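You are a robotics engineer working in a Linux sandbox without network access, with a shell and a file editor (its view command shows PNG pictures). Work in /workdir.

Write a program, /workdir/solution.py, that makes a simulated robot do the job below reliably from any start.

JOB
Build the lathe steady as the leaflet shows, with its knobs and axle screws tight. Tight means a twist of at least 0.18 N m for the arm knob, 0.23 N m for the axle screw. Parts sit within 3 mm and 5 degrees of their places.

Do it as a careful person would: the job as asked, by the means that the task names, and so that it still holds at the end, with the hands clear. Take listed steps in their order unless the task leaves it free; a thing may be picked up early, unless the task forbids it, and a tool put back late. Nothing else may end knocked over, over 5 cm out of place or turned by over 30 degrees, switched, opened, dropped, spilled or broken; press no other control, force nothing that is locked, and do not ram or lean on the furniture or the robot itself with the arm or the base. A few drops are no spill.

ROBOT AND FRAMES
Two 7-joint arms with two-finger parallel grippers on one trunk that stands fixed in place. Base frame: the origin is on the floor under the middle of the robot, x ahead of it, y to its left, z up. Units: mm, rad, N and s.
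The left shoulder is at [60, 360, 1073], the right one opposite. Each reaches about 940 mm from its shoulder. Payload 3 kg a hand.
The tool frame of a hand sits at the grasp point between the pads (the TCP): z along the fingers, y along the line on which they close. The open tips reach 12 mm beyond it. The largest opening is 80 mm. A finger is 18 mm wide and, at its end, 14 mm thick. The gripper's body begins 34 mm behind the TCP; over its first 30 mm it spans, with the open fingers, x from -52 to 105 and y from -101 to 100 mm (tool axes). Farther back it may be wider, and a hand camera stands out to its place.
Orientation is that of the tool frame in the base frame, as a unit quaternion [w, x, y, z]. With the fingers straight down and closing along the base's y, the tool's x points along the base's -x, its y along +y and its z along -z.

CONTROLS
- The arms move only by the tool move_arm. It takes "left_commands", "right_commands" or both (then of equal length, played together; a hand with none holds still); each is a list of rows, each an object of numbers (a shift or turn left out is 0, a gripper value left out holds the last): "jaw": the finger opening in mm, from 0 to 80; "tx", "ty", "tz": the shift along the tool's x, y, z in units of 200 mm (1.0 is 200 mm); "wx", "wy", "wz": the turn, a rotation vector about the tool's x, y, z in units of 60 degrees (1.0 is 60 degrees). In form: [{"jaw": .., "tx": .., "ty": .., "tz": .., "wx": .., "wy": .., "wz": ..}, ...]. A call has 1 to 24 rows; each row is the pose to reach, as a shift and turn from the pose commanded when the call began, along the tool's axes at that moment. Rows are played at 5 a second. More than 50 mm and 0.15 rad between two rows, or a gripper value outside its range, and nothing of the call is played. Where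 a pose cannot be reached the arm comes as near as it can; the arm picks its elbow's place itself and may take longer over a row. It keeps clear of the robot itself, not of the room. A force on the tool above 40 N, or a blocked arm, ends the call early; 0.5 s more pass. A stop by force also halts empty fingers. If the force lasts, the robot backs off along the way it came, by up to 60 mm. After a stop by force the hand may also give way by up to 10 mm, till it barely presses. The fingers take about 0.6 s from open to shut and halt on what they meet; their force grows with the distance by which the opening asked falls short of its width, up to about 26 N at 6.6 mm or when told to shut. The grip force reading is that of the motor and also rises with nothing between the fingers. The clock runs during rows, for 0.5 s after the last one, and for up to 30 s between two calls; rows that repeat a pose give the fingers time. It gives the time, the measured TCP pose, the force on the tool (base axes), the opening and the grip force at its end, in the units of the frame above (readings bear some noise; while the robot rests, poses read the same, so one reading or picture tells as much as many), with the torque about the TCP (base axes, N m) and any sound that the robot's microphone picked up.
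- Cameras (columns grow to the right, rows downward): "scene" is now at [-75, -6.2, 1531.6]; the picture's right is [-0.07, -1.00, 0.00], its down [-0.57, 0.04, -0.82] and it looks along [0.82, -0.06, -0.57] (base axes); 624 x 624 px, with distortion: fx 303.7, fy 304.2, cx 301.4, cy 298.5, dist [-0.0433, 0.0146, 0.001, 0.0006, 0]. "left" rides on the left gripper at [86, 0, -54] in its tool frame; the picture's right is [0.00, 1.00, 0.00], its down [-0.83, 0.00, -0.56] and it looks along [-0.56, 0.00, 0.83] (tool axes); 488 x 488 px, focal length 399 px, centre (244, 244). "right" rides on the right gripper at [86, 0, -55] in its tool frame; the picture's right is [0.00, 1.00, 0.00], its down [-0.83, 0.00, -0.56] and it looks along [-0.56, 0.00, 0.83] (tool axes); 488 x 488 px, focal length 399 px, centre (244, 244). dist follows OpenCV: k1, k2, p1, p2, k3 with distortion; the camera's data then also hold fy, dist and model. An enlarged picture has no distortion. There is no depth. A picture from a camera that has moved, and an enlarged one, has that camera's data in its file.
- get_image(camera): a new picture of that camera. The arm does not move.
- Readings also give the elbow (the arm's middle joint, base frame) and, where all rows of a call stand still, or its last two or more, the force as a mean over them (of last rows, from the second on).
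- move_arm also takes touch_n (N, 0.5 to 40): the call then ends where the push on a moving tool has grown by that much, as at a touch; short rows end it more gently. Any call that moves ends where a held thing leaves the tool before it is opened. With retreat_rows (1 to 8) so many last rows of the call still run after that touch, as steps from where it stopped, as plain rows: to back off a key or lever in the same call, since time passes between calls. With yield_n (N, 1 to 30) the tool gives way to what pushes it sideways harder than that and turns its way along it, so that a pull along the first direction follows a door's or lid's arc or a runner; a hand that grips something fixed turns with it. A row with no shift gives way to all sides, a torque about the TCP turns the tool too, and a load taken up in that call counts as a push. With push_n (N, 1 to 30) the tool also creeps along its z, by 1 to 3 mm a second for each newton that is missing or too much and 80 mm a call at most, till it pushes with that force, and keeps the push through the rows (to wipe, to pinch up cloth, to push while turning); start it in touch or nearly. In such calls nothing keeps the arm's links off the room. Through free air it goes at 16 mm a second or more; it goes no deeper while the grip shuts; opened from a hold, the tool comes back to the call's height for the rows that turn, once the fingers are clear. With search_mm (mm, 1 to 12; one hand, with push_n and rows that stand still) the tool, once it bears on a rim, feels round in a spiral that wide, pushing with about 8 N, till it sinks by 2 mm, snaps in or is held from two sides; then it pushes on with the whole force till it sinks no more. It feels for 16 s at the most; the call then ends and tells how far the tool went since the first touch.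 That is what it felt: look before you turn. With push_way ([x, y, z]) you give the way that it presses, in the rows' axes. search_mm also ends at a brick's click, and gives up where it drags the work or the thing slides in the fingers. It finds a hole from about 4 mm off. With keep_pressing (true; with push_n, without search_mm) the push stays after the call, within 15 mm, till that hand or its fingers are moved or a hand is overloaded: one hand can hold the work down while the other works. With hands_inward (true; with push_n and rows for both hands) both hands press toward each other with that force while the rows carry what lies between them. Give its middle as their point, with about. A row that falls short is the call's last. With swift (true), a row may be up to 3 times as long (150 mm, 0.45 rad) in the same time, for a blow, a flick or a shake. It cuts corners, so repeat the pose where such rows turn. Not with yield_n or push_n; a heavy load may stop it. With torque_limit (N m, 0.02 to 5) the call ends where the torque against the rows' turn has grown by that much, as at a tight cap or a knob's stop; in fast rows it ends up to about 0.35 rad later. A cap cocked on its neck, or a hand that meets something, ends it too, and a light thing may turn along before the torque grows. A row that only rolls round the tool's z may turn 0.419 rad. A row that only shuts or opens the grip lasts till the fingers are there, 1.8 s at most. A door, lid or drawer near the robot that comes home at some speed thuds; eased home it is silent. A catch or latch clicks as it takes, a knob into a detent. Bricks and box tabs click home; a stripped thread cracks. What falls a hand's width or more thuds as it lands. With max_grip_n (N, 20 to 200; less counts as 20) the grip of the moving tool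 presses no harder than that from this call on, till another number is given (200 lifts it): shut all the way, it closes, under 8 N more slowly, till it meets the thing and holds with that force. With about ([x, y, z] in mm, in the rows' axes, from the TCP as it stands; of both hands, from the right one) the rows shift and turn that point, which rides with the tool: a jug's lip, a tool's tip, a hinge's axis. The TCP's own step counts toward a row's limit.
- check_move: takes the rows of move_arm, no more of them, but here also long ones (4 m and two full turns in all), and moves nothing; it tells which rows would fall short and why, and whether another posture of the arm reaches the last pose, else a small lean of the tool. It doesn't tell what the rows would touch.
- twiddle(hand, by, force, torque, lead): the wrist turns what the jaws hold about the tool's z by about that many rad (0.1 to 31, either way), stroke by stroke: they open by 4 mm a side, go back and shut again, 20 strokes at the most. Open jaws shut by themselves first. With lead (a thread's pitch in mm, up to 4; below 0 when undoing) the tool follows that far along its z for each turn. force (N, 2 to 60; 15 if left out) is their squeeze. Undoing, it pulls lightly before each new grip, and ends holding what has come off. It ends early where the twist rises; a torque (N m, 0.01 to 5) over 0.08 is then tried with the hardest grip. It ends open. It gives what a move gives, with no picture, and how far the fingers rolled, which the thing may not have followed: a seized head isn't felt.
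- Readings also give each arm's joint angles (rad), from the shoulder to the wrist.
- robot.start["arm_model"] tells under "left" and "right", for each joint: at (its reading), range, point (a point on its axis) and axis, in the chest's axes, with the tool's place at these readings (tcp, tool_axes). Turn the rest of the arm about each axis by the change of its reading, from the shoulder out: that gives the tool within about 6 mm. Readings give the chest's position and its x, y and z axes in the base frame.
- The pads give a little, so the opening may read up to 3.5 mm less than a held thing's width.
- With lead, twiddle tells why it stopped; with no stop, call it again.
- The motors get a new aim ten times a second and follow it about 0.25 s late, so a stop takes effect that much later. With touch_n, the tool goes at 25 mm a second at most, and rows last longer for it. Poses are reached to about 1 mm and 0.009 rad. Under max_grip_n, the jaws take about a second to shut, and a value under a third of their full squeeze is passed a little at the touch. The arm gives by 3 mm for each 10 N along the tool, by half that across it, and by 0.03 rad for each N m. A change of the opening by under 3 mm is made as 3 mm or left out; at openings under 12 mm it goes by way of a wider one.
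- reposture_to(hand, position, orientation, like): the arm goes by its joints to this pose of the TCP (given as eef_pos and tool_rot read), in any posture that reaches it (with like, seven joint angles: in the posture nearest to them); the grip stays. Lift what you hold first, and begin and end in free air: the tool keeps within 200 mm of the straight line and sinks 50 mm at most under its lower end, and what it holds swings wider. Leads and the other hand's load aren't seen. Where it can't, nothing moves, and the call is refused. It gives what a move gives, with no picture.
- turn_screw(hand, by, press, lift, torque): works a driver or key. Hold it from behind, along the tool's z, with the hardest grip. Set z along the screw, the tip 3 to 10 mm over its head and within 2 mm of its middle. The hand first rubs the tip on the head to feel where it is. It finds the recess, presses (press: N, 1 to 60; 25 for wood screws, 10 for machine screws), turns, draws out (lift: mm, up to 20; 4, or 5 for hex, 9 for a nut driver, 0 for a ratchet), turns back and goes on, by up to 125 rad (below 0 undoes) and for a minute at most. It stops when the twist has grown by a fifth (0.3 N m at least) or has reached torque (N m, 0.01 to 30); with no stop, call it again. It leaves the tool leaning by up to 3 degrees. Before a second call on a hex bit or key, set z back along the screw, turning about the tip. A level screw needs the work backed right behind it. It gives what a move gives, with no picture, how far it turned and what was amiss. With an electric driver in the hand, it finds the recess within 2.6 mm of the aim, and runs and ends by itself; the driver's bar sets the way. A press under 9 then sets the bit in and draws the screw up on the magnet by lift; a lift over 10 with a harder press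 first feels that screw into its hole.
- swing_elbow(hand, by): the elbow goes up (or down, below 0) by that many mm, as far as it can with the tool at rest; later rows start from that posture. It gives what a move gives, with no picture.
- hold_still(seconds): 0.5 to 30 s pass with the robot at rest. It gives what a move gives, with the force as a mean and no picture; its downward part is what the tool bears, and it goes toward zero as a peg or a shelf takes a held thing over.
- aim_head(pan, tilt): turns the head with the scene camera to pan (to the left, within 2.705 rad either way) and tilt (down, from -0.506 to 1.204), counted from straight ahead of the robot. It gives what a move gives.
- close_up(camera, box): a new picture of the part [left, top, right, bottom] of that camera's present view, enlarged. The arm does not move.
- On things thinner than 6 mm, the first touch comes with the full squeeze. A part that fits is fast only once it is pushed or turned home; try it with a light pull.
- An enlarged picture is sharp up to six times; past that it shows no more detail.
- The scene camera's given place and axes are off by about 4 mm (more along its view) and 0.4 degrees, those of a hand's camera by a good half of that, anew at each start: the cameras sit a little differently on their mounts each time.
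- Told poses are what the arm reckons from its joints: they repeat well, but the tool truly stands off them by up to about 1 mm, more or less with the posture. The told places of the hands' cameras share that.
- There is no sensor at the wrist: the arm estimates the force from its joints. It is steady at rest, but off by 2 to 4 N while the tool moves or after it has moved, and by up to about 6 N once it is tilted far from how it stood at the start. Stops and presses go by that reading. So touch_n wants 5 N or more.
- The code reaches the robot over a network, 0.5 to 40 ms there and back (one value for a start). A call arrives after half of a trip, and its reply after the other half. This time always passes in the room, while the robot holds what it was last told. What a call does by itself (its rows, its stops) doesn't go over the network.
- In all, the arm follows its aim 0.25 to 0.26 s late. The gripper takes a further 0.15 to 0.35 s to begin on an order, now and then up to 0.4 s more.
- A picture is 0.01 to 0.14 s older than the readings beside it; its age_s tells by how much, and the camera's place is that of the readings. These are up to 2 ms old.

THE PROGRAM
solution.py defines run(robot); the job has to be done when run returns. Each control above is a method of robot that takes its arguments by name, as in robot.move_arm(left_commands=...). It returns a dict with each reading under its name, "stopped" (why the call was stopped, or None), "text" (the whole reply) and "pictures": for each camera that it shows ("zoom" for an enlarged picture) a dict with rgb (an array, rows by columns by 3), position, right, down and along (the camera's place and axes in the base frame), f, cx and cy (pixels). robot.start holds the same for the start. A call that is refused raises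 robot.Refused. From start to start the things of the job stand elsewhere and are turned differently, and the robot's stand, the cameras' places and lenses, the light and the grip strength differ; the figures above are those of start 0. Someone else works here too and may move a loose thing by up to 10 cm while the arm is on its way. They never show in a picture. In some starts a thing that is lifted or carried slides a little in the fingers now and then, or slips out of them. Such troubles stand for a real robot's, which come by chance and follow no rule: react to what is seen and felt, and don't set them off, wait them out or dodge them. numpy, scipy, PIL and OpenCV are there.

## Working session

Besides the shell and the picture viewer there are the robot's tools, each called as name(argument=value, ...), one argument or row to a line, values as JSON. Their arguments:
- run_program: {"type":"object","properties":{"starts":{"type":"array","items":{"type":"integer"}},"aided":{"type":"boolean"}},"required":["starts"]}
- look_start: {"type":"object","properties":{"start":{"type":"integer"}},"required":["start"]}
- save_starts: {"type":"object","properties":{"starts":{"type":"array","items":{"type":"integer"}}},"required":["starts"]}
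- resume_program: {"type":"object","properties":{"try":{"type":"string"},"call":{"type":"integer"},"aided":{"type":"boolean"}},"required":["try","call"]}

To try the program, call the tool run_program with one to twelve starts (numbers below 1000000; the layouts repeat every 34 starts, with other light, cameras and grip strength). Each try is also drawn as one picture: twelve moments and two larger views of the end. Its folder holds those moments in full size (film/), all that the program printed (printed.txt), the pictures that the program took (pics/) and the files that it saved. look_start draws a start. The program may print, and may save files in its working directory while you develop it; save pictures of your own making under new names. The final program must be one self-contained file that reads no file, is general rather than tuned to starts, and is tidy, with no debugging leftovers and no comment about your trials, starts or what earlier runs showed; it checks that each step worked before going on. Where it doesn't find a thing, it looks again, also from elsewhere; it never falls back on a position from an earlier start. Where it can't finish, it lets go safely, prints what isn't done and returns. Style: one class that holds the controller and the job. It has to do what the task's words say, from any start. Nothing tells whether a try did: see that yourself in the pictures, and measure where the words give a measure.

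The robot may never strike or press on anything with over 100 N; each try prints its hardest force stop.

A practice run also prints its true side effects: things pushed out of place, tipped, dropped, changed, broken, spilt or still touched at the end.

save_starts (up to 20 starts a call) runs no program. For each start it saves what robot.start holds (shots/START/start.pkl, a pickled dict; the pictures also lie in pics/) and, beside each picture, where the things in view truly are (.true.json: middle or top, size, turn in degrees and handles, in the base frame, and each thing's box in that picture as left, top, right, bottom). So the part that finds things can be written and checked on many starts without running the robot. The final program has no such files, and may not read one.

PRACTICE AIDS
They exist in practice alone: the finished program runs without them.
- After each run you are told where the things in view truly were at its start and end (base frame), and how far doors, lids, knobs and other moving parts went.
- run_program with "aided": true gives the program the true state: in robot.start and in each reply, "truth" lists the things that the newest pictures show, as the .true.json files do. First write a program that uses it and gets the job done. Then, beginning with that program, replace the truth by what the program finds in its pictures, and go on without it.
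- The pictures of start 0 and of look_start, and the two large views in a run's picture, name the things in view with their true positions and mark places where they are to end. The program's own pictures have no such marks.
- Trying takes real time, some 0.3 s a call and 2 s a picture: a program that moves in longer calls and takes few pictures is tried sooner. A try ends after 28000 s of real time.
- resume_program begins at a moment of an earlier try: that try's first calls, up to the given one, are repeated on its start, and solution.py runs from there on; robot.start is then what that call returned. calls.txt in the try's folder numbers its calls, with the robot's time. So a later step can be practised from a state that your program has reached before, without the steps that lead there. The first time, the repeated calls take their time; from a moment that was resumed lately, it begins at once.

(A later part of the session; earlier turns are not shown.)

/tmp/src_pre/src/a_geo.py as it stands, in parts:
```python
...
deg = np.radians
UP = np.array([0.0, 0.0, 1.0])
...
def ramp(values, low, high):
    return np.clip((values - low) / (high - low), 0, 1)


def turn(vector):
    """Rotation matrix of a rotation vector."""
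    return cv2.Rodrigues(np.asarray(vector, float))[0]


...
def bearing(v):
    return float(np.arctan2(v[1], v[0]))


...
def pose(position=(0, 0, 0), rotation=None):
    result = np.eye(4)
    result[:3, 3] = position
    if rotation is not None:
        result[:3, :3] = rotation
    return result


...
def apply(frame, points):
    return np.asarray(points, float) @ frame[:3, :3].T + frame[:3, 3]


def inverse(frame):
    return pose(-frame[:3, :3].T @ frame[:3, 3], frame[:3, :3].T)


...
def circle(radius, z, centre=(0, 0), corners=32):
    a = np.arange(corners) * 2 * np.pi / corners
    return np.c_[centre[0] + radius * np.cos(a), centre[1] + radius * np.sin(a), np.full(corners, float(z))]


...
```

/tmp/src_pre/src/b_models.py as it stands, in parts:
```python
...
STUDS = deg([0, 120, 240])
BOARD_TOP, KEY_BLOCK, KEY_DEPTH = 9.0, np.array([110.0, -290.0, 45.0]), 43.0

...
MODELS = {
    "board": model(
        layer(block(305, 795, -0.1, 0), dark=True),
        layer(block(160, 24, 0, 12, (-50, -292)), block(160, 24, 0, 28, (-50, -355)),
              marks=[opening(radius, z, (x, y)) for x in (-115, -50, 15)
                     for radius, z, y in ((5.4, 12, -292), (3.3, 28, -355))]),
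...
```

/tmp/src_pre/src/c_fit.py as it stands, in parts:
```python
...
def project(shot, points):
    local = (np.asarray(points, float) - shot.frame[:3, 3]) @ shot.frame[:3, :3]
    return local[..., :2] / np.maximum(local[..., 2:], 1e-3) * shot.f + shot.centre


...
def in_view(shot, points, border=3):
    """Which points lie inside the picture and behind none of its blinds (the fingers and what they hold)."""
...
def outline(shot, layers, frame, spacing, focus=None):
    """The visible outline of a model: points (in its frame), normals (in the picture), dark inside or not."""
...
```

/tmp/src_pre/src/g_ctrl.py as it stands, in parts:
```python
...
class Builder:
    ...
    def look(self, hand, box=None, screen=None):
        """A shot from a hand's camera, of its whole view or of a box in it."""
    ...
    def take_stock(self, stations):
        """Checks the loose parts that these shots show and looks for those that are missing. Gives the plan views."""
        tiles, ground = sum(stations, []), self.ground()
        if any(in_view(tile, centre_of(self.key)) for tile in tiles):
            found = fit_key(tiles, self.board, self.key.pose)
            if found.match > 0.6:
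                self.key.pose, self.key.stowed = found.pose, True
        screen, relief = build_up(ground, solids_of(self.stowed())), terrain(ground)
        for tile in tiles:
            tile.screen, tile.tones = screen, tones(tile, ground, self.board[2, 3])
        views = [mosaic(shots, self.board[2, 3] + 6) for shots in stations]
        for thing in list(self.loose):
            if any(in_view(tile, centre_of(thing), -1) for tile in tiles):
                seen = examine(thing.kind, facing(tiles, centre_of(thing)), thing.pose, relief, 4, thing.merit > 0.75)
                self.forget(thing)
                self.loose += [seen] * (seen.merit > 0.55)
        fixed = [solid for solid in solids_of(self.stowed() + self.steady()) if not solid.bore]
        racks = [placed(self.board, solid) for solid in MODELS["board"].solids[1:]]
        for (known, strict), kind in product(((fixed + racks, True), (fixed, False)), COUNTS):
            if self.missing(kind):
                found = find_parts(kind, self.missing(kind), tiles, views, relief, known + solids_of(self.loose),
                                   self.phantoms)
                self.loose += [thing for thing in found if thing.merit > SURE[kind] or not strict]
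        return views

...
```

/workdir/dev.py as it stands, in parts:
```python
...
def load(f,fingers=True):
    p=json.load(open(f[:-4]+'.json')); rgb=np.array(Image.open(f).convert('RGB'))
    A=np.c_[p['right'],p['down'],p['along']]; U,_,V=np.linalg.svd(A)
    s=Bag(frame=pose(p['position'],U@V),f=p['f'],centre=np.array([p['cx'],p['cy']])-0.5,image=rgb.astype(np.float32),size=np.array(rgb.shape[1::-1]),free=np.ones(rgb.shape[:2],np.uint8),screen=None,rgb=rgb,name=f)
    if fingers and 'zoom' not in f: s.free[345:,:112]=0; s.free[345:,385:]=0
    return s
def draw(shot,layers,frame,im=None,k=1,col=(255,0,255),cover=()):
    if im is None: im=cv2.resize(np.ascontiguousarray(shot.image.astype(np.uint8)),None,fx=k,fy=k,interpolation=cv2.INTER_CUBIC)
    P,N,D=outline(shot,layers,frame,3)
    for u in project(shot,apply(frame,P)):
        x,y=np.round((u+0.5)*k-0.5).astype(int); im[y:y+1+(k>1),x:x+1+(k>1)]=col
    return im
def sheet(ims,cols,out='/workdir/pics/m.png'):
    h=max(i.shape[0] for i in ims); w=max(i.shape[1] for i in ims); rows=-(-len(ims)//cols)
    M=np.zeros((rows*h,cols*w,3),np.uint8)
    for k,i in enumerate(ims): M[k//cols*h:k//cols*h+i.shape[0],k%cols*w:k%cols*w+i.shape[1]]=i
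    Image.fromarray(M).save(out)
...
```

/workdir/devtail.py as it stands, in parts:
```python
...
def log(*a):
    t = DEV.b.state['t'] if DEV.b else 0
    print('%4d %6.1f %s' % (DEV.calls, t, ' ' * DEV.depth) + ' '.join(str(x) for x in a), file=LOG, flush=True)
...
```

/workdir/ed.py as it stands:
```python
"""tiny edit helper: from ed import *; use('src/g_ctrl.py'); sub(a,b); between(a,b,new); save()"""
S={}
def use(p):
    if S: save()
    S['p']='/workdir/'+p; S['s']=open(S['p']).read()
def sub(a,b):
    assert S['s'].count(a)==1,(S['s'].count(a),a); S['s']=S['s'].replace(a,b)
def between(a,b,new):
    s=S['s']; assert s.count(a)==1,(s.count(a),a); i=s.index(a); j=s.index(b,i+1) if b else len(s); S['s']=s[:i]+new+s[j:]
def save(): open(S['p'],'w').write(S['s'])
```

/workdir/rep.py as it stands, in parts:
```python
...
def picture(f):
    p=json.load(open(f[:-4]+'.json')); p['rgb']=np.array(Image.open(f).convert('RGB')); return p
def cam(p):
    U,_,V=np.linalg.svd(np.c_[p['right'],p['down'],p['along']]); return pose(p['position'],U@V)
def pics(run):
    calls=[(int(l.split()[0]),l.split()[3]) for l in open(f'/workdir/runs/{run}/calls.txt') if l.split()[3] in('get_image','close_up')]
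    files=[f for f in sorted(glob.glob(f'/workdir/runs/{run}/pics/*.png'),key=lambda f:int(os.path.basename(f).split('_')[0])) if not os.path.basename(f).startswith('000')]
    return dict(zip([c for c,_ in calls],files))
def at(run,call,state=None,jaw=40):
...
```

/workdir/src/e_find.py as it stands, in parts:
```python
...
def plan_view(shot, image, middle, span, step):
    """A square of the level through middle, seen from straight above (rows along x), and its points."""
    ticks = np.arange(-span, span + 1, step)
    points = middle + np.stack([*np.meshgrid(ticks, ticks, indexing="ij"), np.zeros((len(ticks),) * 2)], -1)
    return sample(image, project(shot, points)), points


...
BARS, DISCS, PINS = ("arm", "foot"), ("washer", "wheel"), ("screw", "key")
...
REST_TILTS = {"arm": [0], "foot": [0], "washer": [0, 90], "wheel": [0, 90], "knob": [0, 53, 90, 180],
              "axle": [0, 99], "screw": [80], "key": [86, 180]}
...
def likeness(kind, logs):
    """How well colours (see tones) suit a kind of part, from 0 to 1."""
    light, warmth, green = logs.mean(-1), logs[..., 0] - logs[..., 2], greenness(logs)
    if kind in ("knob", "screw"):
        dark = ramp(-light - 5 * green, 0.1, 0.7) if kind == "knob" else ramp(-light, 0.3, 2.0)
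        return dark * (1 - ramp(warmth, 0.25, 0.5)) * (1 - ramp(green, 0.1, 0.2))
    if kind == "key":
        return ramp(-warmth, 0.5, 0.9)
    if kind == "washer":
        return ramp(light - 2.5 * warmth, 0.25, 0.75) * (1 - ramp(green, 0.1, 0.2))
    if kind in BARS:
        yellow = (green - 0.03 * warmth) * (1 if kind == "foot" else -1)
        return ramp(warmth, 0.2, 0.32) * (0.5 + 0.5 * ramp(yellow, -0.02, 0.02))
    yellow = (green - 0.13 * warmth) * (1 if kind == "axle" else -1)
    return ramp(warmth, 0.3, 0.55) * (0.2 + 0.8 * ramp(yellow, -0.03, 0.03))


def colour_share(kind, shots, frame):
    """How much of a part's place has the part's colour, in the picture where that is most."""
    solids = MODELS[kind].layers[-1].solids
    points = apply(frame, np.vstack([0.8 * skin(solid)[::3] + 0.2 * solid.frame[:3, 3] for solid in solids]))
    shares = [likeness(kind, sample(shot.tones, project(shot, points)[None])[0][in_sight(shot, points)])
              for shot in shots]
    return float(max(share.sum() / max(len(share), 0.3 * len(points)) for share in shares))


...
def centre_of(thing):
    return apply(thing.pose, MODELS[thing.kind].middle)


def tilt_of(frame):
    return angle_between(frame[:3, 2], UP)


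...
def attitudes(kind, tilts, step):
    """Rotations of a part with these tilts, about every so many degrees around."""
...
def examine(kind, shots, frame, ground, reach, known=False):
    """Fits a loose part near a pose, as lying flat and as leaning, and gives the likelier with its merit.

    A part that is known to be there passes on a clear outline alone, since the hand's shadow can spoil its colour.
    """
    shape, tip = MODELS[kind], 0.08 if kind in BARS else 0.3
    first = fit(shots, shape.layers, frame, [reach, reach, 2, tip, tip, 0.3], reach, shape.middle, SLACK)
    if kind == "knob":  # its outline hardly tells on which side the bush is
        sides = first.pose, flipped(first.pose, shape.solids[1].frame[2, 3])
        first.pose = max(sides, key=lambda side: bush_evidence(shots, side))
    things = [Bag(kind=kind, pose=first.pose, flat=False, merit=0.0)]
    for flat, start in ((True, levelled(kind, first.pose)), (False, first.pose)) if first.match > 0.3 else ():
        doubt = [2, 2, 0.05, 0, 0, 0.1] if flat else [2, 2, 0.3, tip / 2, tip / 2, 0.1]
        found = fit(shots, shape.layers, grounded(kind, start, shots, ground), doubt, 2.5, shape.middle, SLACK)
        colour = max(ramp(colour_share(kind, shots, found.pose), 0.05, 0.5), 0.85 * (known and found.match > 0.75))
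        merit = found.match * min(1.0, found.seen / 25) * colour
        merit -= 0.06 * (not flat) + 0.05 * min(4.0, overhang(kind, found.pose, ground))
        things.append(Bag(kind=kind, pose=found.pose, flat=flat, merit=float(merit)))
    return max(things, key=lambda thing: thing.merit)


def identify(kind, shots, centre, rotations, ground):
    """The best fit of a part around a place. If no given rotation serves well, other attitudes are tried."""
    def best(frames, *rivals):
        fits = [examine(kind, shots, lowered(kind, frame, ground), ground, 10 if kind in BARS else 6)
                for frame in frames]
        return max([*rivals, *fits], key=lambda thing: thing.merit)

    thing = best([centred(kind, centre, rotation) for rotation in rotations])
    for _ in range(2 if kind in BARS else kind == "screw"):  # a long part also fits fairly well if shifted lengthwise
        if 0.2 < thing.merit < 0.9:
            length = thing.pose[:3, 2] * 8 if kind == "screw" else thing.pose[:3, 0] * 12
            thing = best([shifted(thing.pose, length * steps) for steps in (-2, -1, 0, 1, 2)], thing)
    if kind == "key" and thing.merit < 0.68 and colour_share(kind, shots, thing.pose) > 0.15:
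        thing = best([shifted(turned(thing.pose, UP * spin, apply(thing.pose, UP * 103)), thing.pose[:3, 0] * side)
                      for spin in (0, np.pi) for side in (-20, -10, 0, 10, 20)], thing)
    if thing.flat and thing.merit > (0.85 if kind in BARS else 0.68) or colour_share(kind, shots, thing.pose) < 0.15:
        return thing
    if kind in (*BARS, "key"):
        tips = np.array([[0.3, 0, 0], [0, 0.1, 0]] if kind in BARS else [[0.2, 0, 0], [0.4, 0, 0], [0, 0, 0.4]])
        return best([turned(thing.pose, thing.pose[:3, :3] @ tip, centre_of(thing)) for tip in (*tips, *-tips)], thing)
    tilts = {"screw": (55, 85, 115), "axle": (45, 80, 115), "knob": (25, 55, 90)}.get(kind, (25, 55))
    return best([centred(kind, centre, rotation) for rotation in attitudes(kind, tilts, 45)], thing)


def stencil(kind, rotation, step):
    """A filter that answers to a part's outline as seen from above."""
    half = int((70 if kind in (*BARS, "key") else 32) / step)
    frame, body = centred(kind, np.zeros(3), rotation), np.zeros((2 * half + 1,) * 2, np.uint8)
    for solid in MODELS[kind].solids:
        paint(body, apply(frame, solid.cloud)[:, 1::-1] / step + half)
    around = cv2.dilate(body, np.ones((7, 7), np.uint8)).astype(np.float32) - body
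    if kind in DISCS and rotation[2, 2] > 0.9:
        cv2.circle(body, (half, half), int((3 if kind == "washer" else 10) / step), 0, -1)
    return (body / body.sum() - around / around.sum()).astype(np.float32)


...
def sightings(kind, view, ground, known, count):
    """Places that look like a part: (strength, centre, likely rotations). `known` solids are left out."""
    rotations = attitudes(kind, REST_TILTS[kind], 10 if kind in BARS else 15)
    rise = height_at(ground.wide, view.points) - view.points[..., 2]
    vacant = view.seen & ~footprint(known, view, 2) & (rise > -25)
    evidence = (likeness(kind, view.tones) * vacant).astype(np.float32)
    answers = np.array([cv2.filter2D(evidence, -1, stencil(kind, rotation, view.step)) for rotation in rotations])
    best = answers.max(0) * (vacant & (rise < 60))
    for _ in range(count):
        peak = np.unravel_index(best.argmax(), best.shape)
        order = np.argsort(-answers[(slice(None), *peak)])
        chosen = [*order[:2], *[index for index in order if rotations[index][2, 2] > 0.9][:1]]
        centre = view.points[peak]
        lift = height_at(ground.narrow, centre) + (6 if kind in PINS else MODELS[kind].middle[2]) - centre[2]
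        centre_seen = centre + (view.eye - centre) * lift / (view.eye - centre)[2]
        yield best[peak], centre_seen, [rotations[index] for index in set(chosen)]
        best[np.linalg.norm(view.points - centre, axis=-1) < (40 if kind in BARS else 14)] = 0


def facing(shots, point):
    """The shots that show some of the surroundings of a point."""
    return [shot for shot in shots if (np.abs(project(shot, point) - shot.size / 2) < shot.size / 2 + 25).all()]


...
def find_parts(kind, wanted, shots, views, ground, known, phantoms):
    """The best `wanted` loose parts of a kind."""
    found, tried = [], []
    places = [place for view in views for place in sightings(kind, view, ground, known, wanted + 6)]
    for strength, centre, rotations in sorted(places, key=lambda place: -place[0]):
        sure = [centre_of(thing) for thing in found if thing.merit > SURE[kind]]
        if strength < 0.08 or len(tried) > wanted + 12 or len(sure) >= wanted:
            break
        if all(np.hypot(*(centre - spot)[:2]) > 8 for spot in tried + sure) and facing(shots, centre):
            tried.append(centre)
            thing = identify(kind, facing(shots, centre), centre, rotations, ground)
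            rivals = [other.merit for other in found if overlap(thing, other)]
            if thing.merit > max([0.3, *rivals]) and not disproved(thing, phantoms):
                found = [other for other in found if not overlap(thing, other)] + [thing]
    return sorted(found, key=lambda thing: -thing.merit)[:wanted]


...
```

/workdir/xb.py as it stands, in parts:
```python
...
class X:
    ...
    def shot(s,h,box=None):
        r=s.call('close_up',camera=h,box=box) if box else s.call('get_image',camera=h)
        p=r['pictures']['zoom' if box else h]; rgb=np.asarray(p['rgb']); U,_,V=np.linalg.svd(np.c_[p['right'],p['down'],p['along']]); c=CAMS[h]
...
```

```bash
cd /workdir && cat > /tmp/t3.py <<'E'
exec(open('/workdir/rep.py').read())
import re,sys
if sys.argv[1]=='old': REST_TILTS['key']=[86]
for run in ['032_start68','032_start72','032_start74','032_start75','035_start79']:
    P=pics(run); out=[]
    ends=[int(l.split()[0]) for l in open(f'runs/{run}/log.txt') if re.search(r'^ *\d+ +[\d.]+ +key \[.*t\d+ m',l)][:5]
    for e in ends:
        cs=[c for c in P if e-22<c<=e and 'zoom' in P[c]][-12:]
        if len(cs)<8: continue
        b=at(run,cs[0],cs[0]); b.flops=[]; b.held=None; b.key.stowed=False; b.loose=[t for t in b.loose if t.kind!='key']; tiles=[]
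        for c in cs:
            p=picture(P[c])
            T=cam(p)@inverse(pose([86,0,-54.5],np.array([[0,1,0],[-.829,0,-.559],[-.559,0,.829]]).T))
            b.tool=lambda hand:T; b.jaw=lambda hand:80; b.call=lambda *a,**k:{'pictures':{'zoom':p}}
            tiles.append(b.look('right',[0,0,1,1]))
        b.take_stock([tiles[i:i+4] for i in range(0,len(tiles),4)])
        out.append(' '.join('%s t%d m%.2f'%(centre_of(t).round().astype(int),np.degrees(tilt_of(t.pose)),t.merit) for t in b.loose if t.kind=='key'))
    print(run[-2:],' | '.join(out),flush=True)
E
export OMP_NUM_THREADS=1; python3 /tmp/t3.py old > /tmp/a.txt 2>&1 & python3 /tmp/t3.py new > /tmp/b.txt 2>&1; wait; cat /tmp/a.txt; echo; cat /tmp/b.txt
```

```text
68 [ 693 -353  784] t86 m0.58 | [ 696 -353  774] t79 m0.59 | [ 702 -336  769] t85 m0.78 | [ 712 -335  769] t85 m0.78
72 [ 782 -454  763] t74 m0.60 | [ 781 -442  771] t90 m0.70 | [ 783 -451  771] t89 m0.52 | [ 783 -442  774] t90 m0.51 | [ 782 -443  771] t89 m0.65
74 [ 745 -406  782] t79 m0.52 | [ 813 -341  780] t104 m0.56 | [ 794 -267  759] t82 m0.70 | [ 691 -158  783] t105 m0.60
75 [ 765 -485  776] t85 m0.53 | [ 708 -421  776] t107 m0.61 | [ 680 -451  754] t85 m0.40 | [ 679 -418  781] t85 m0.44 | [ 629 -528  751] t90 m0.69
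79 [ 779 -455  785] t117 m0.68

68 [ 693 -353  784] t86 m0.58 | [ 697 -350  768] t85 m0.83 | [ 702 -336  769] t85 m0.78 | [ 712 -335  769] t85 m0.79
72 [ 744 -441  818] t169 m0.79 | [ 742 -442  817] t170 m0.80 | [ 782 -454  780] t91 m0.50 | [ 783 -442  774] t90 m0.51 | [ 743 -441  818] t170 m0.81
74 [ 777 -369  818] t179 m0.62 | [ 777 -384  813] t162 m0.51 | [ 794 -267  759] t82 m0.70 | [ 691 -158  783] t105 m0.60
75 [ 765 -485  776] t85 m0.53 | [ 708 -421  776] t107 m0.61 | [ 680 -451  754] t85 m0.40 | [ 679 -418  781] t85 m0.44 | [ 667 -528  797] t170 m0.71
79 [ 779 -455  785] t117 m0.68
```

```bash
cd /workdir && cat > /tmp/e.py <<'E'
from ed import *
use('src/e_find.py')
sub('''def colour_share(kind, shots, frame):
    """How much of a part's place has the part's colour, in the picture where that is most."""
    solids = MODELS[kind].layers[-1].solids
''', '''def colour_share(kind, shots, frame, solids=None):
    """How much of a part's place, or of some solids in its frame, has the part's colour, in the best picture."""
    solids = solids or MODELS[kind].layers[-1].solids
''')
sub('''        merit = found.match * min(1.0, found.seen / 25) * colour
''', '''        if kind == "key":  # its handle looks alike from all sides; only the black shaft tells how it lies
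            colour *= 0.5 + 0.5 * ramp(colour_share("screw", shots, found.pose, shape.solids[:1]), 0.05, 0.5)
        merit = found.match * min(1.0, found.seen / 25) * colour
''')
save()
E
PYTHONPATH=. python3 /tmp/e.py
cat >> /tmp/t3.py <<'E'
E
python3 - <<'E'
s=open('/tmp/t3.py').read()
s=s.replace("    print(run[-2:]","""        for t in b.loose:
            if t.kind=='key' and sys.argv[1]=='new':
                sh=max(tiles,key=lambda s:in_view(s,apply(t.pose,MODELS['key'].skin)).mean()-np.linalg.norm(project(s,centre_of(t))-s.size/2)/2000); sh.screen=None
                IM.append(cv2.resize(draw(sh,MODELS['key'].layers,t.pose,k=2),(330,330),interpolation=cv2.INTER_AREA))
    print(run[-2:]""").replace("import re,sys","import re,sys\nIM=[]")+"\nif IM: sheet(IM,5)\n"
open('/tmp/t3.py','w').write(s)
E
export OMP_NUM_THREADS=1; python3 /tmp/t3.py old > /tmp/a.txt 2>&1 & python3 /tmp/t3.py new > /tmp/b.txt 2>&1; wait; cat /tmp/a.txt; echo; cat /tmp/b.txt
```

```text
68 [ 789 -348  769] t86 m0.70 | [ 789 -344  774] t90 m0.72 | [ 702 -340  769] t85 m0.45 | [ 712 -336  769] t85 m0.40
72  | [ 780 -444  763] t75 m0.31 | [ 780 -442  763] t68 m0.32 | [ 783 -442  774] t90 m0.50 | [ 691 -454  766] t85 m0.31
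74  | [ 813 -340  780] t104 m0.33 | [ 794 -267  759] t82 m0.57 | [ 691 -158  783] t105 m0.44
75 [ 707 -423  774] t108 m0.46 | [ 709 -423  775] t112 m0.51 | [ 679 -418  783] t86 m0.33 | [ 679 -418  781] t85 m0.38 | [ 629 -527  746] t86 m0.38
79 [ 779 -455  785] t117 m0.55

68 [ 789 -348  769] t86 m0.70 | [ 789 -344  774] t90 m0.72 | [ 748 -357  818] t177 m0.69 | [ 758 -341  818] t179 m0.44
72 [ 744 -454  817] t168 m0.39 | [ 742 -442  817] t170 m0.56 | [ 743 -441  818] t169 m0.46 | [ 783 -442  774] t90 m0.50 | [ 736 -439  817] t174 m0.39
74 [ 778 -370  818] t179 m0.38 | [ 778 -371  818] t179 m0.39 | [ 794 -267  759] t82 m0.57 | [ 691 -158  783] t105 m0.44
75 [ 707 -423  774] t108 m0.46 | [ 709 -423  775] t112 m0.51 | [ 679 -418  783] t86 m0.33 | [ 679 -418  781] t85 m0.38 | [ 629 -527  746] t86 m0.38
79 [ 779 -455  785] t117 m0.55
```

View /workdir/pics/m.png

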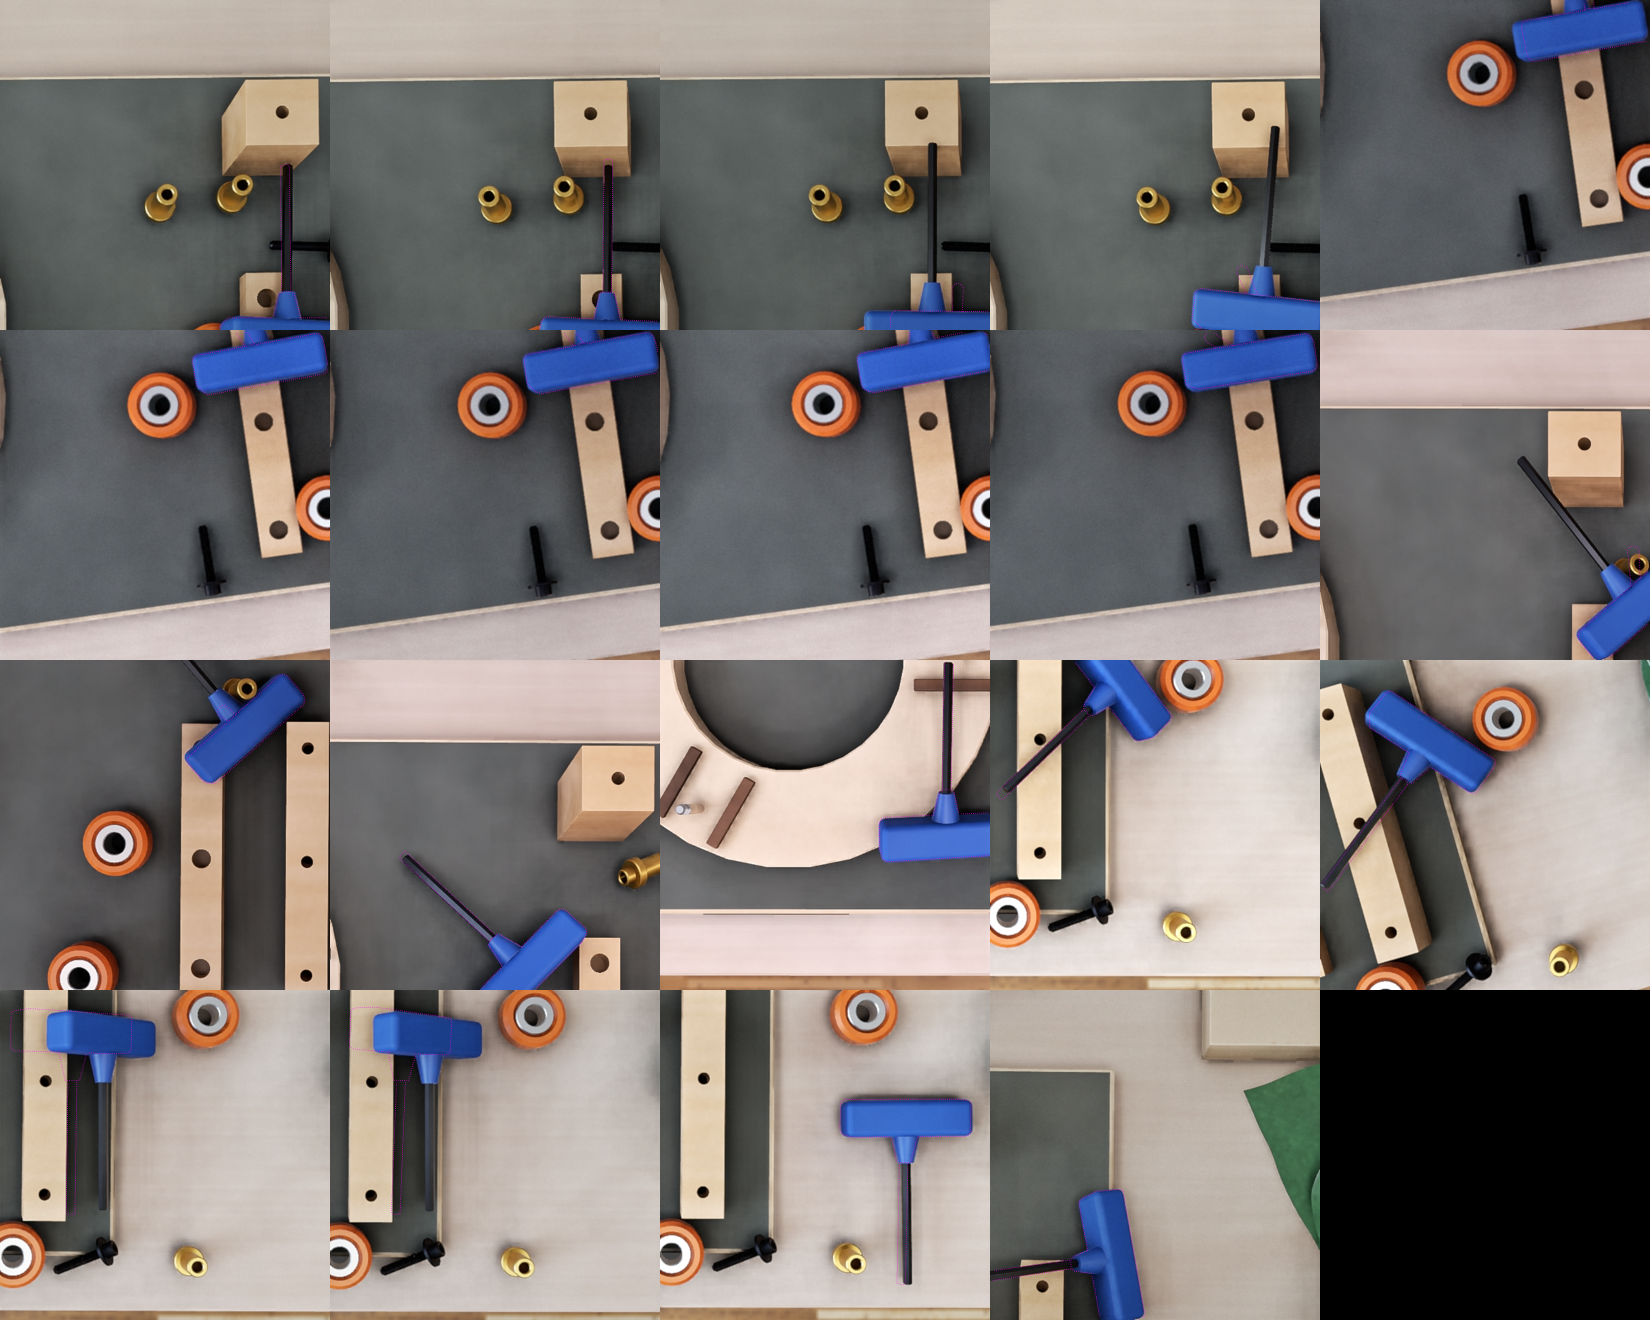

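```bash
cd /workdir && cat > /tmp/e.py <<'E'
from ed import *
use('src/e_find.py')
sub('''def colour_share(kind, shots, frame, solids=None):
    """How much of a part's place, or of some solids in its frame, has the part's colour, in the best picture."""
    solids = solids or MODELS[kind].layers[-1].solids
''','''def colour_share(kind, shots, frame):
    """How much of a part's place has the part's colour, in the picture where that is most."""
    solids = MODELS[kind].layers[-1].solids
''')
sub('''        if kind == "key":  # its handle looks alike from all sides; only the black shaft tells how it lies
            colour *= 0.5 + 0.5 * ramp(colour_share("screw", shots, found.pose, shape.solids[:1]), 0.05, 0.5)
''','')
sub('flat=False, merit=0.0)]','flat=False, merit=0.0, seen=0)]')
sub('flat=flat, merit=float(merit)))','flat=flat, merit=float(merit), seen=found.seen))')
sub('''        return max([*rivals, *fits], key=lambda thing: thing.merit)
''','''        return max([*rivals, *fits], key=lambda thing: thing.merit * (thing.seen if kind == "key" else 1))
''')
between('''    if kind == "key" and thing.merit < 0.68''', '''    if thing.flat and thing.merit''', '''    if kind == "key" and colour_share(kind, shots, thing.pose) > 0.15:  # its handle fits wherever the shaft points
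        handle, yaw = apply(thing.pose, UP * KEY_HANDLE), bearing(thing.pose[:3, 0])
        rotations = [turn(UP * yaw) @ turn([0, slope, 0]) @ turn([deg(tilt), 0, 0])
                     for tilt in (80, 95, 112, 180, -112, -95, -80) for slope in (0, 0.35, -0.35)]
        return best([pose(handle - rotation @ UP * KEY_HANDLE, rotation) for rotation in rotations], thing)
''')
sub('''    if kind in (*BARS, "key"):
        tips = np.array([[0.3, 0, 0], [0, 0.1, 0]] if kind in BARS else [[0.2, 0, 0], [0.4, 0, 0], [0, 0, 0.4]])
''','''    if kind in BARS:
        tips = np.array([[0.3, 0, 0], [0, 0.1, 0]])
''')
sub('''    rotations = attitudes(kind, REST_TILTS[kind], 10 if kind in BARS else 15)
''','''    rotations = attitudes(kind, [180] if kind == "key" else REST_TILTS[kind], 10 if kind in BARS else 15)
''')
sub('''half = int((70 if kind in (*BARS, "key") else 32) / step)''','''half = int((70 if kind in (*BARS, "key") else 32) / step)''')
save()
use('src/b_models.py') if 'KEY_DEPTH = 9.0' in open('src/b_models.py').read() else use('src/a_geo.py')
sub('BOARD_TOP, KEY_BLOCK, KEY_DEPTH = 9.0, np.array([110.0, -290.0, 45.0]), 43.0','BOARD_TOP, KEY_BLOCK, KEY_DEPTH, KEY_HANDLE = 9.0, np.array([110.0, -290.0, 45.0]), 43.0, 103.0')
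save()
E
PYTHONPATH=. python3 /tmp/e.py; sed -n '/^def identify/,/^def stencil/p' src/e_find.py
python3 - <<'E'
s=open('/tmp/t3.py').read()
s=s.replace("if sys.argv[1]=='old': REST_TILTS['key']=[86]\n","").replace("for run in ['032_start68','032_start72','032_start74','032_start75','035_start79']:","for run in [['032_start68','032_start72'],['032_start74','032_start75','035_start79']][int(sys.argv[1])]:").replace(" and sys.argv[1]=='new'","")
s=s.replace("IM.append(cv2.resize(draw(sh,MODELS['key'].layers,t.pose,k=2),(330,330),interpolation=cv2.INTER_AREA))","IM.append(crop(tiles,t))").replace("sheet(IM,5)","pickle.dump(IM,open('/tmp/im%s.pkl'%sys.argv[1],'wb'))")
s=s.replace("IM=[]","""IM=[]
def crop(tiles,t):
    c=apply(t.pose,UP*75); g=min([tiles[i:i+4] for i in range(0,len(tiles),4)],key=lambda g:np.linalg.norm((g[0].frame[:3,3]-c)[:2])); out=np.zeros((301,301,3),np.uint8)
    for s in g:
        s.screen=None; im=s.image.astype(np.uint8).copy()
        for u in project(s,apply(t.pose,outline(s,MODELS['key'].layers,t.pose,6)[0])): cv2.circle(im,(int(u[0]+.5),int(u[1]+.5)),1,(255,255,0),-1)
        v,p=plan_view(s,im,c,90,0.6); m=in_view(s,p,-2); out[:v.shape[0],:v.shape[1]][m[:301,:301]]=v[:301,:301][m[:301,:301]]
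    return out""")
s=s.replace("[:5]\n","[:5]+[581]*(run[-2:]=='68')\n")
open('/tmp/t3.py','w').write(s)
E
cat > /tmp/r3.sh <<'E'
export OMP_NUM_THREADS=1; python3 /tmp/t3.py 0 > /tmp/a.txt 2>&1 & python3 /tmp/t3.py 1 > /tmp/b.txt 2>&1; wait; cat /tmp/a.txt /tmp/b.txt
python3 -c "
exec(open('/workdir/rep.py').read())
sheet(sum([pickle.load(open('/tmp/im%d.pkl'%i,'rb')) for i in (0,1)],[]),5)"
E
time bash /tmp/r3.sh
```

```text
def identify(kind, shots, centre, rotations, ground):
    """The best fit of a part around a place. If no given rotation serves well, other attitudes are tried."""
    def best(frames, *rivals):
        fits = [examine(kind, shots, lowered(kind, frame, ground), ground, 10 if kind in BARS else 6)
                for frame in frames]
        return max([*rivals, *fits], key=lambda thing: thing.merit * (thing.seen if kind == "key" else 1))

    thing = best([centred(kind, centre, rotation) for rotation in rotations])
    for _ in range(2 if kind in BARS else kind == "screw"):  # a long part also fits fairly well if shifted lengthwise
        if 0.2 < thing.merit < 0.9:
            length = thing.pose[:3, 2] * 8 if kind == "screw" else thing.pose[:3, 0] * 12
            thing = best([shifted(thing.pose, length * steps) for steps in (-2, -1, 0, 1, 2)], thing)
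    if kind == "key" and colour_share(kind, shots, thing.pose) > 0.15:  # its handle fits wherever the shaft points
        handle, yaw = apply(thing.pose, UP * KEY_HANDLE), bearing(thing.pose[:3, 0])
        rotations = [turn(UP * yaw) @ turn([0, slope, 0]) @ turn([deg(tilt), 0, 0])
                     for tilt in (80, 95, 112, 180, -112, -95, -80) for slope in (0, 0.35, -0.35)]
        return best([pose(handle - rotation @ UP * KEY_HANDLE, rotation) for rotation in rotations], thing)
    if thing.flat and thing.merit > (0.85 if kind in BARS else 0.68) or colour_share(kind, shots, thing.pose) < 0.15:
        return thing
    if kind in BARS:
        tips = np.array([[0.3, 0, 0], [0, 0.1, 0]])
        return best([turned(thing.pose, thing.pose[:3, :3] @ tip, centre_of(thing)) for tip in (*tips, *-tips)], thing)
    tilts = {"screw": (55, 85, 115), "axle": (45, 80, 115), "knob": (25, 55, 90)}.get(kind, (25, 55))
    return best([centred(kind, centre, rotation) for rotation in attitudes(kind, tilts, 45)], thing)


def stencil(kind, rotation, step):
68 [ 789 -348  769] t89 m0.71 | [ 742 -367  808] t175 m0.51 | [ 793 -342  785] t101 m0.74 | [ 803 -346  785] t104 m0.67 | [ 701 -257  814] t166 m0.63
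72 [ 744 -441  818] t169 m0.79 | [ 742 -442  817] t170 m0.80 | [ 744 -442  818] t170 m0.81 | [ 743 -441  817] t169 m0.80 | [ 743 -441  818] t170 m0.81
74 [ 778 -371  818] t179 m0.58 | [ 813 -340  779] t104 m0.54 | [ 794 -267  759] t81 m0.75 | [ 691 -158  783] t105 m0.60
75 [ 768 -501  766] t86 m0.37 | [ 708 -422  775] t110 m0.73 | [ 679 -438  771] t90 m0.38 | [ 733 -412  833] t170 m0.35 | [ 629 -527  746] t86 m0.69
79 [ 780 -454  780] t86 m0.51
real	2m50.528s
user	5m21.953s
sys	0m0.439s
```

View /workdir/pics/m.png

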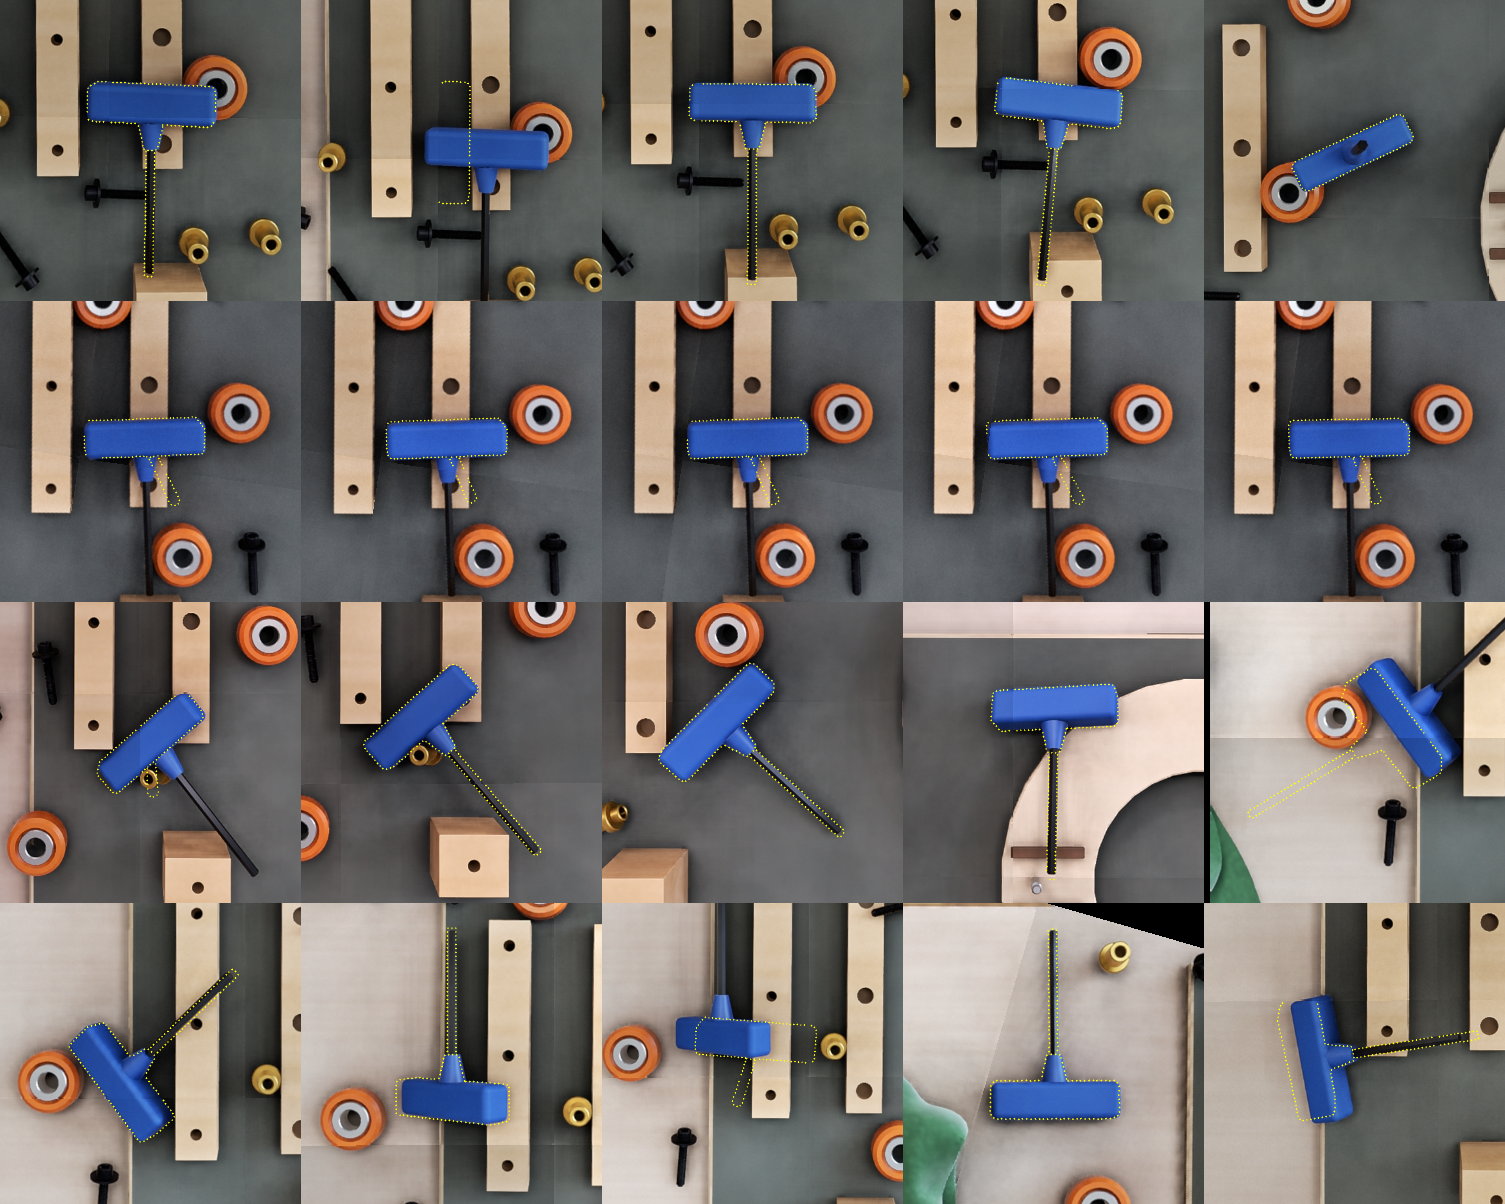

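```bash
cd /workdir && cat > /tmp/e.py <<'E'
from ed import *
use('src/e_find.py')
sub('''def facing(shots, point):
    """The shots that show some of the surroundings of a point."""
    return [shot for shot in shots if (np.abs(project(shot, point) - shot.size / 2) < shot.size / 2 + 25).all()]
''','''def facing(shots, point, kind):
    """The shots that show some of a part around a point."""
    margin = 200 if kind == "key" else 25
    return [shot for shot in shots if (np.abs(project(shot, point) - shot.size / 2) < shot.size / 2 + margin).all()]
''')
sub('''and facing(shots, centre):''','''and facing(shots, centre, kind):''')
sub('''identify(kind, facing(shots, centre), centre''','''identify(kind, facing(shots, centre, kind), centre''')
save()
use('src/g_ctrl.py')
sub('''                seen = examine(thing.kind, facing(tiles, centre_of(thing)), thing.pose, relief, 4, thing.merit > 0.75)
''','''                shots = facing(tiles, centre_of(thing), thing.kind)
                seen = examine(thing.kind, shots, thing.pose, relief, 4, thing.merit > 0.75)
''')
save()
E
PYTHONPATH=. python3 /tmp/e.py; sed -i 's/\[:5\]+\[581\]/[:2 if run[-2:]=="72" else 5]+[581]/' /tmp/t3.py; time bash /tmp/r3.sh
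```

```text
68 [ 788 -347  772] t90 m0.63 | [ 789 -344  773] t90 m0.79 | [ 793 -342  784] t101 m0.78 | [ 803 -346  785] t104 m0.69 | [ 701 -257  814] t166 m0.62
72 [ 782 -443  774] t90 m0.62 | [ 780 -442  774] t90 m0.62
74 [ 813 -341  780] t104 m0.53 | [ 813 -341  780] t104 m0.56 | [ 794 -267  759] t81 m0.80 | [ 691 -158  783] t105 m0.61
75 [ 707 -423  774] t107 m0.77 | [ 708 -422  775] t110 m0.73 | [ 679 -439  770] t90 m0.35 | [ 727 -405  832] t179 m0.33 | [ 629 -527  746] t86 m0.69
79 [ 781 -460  780] t85 m0.37
real	3m41.754s
user	6m7.803s
sys	0m0.444s
```

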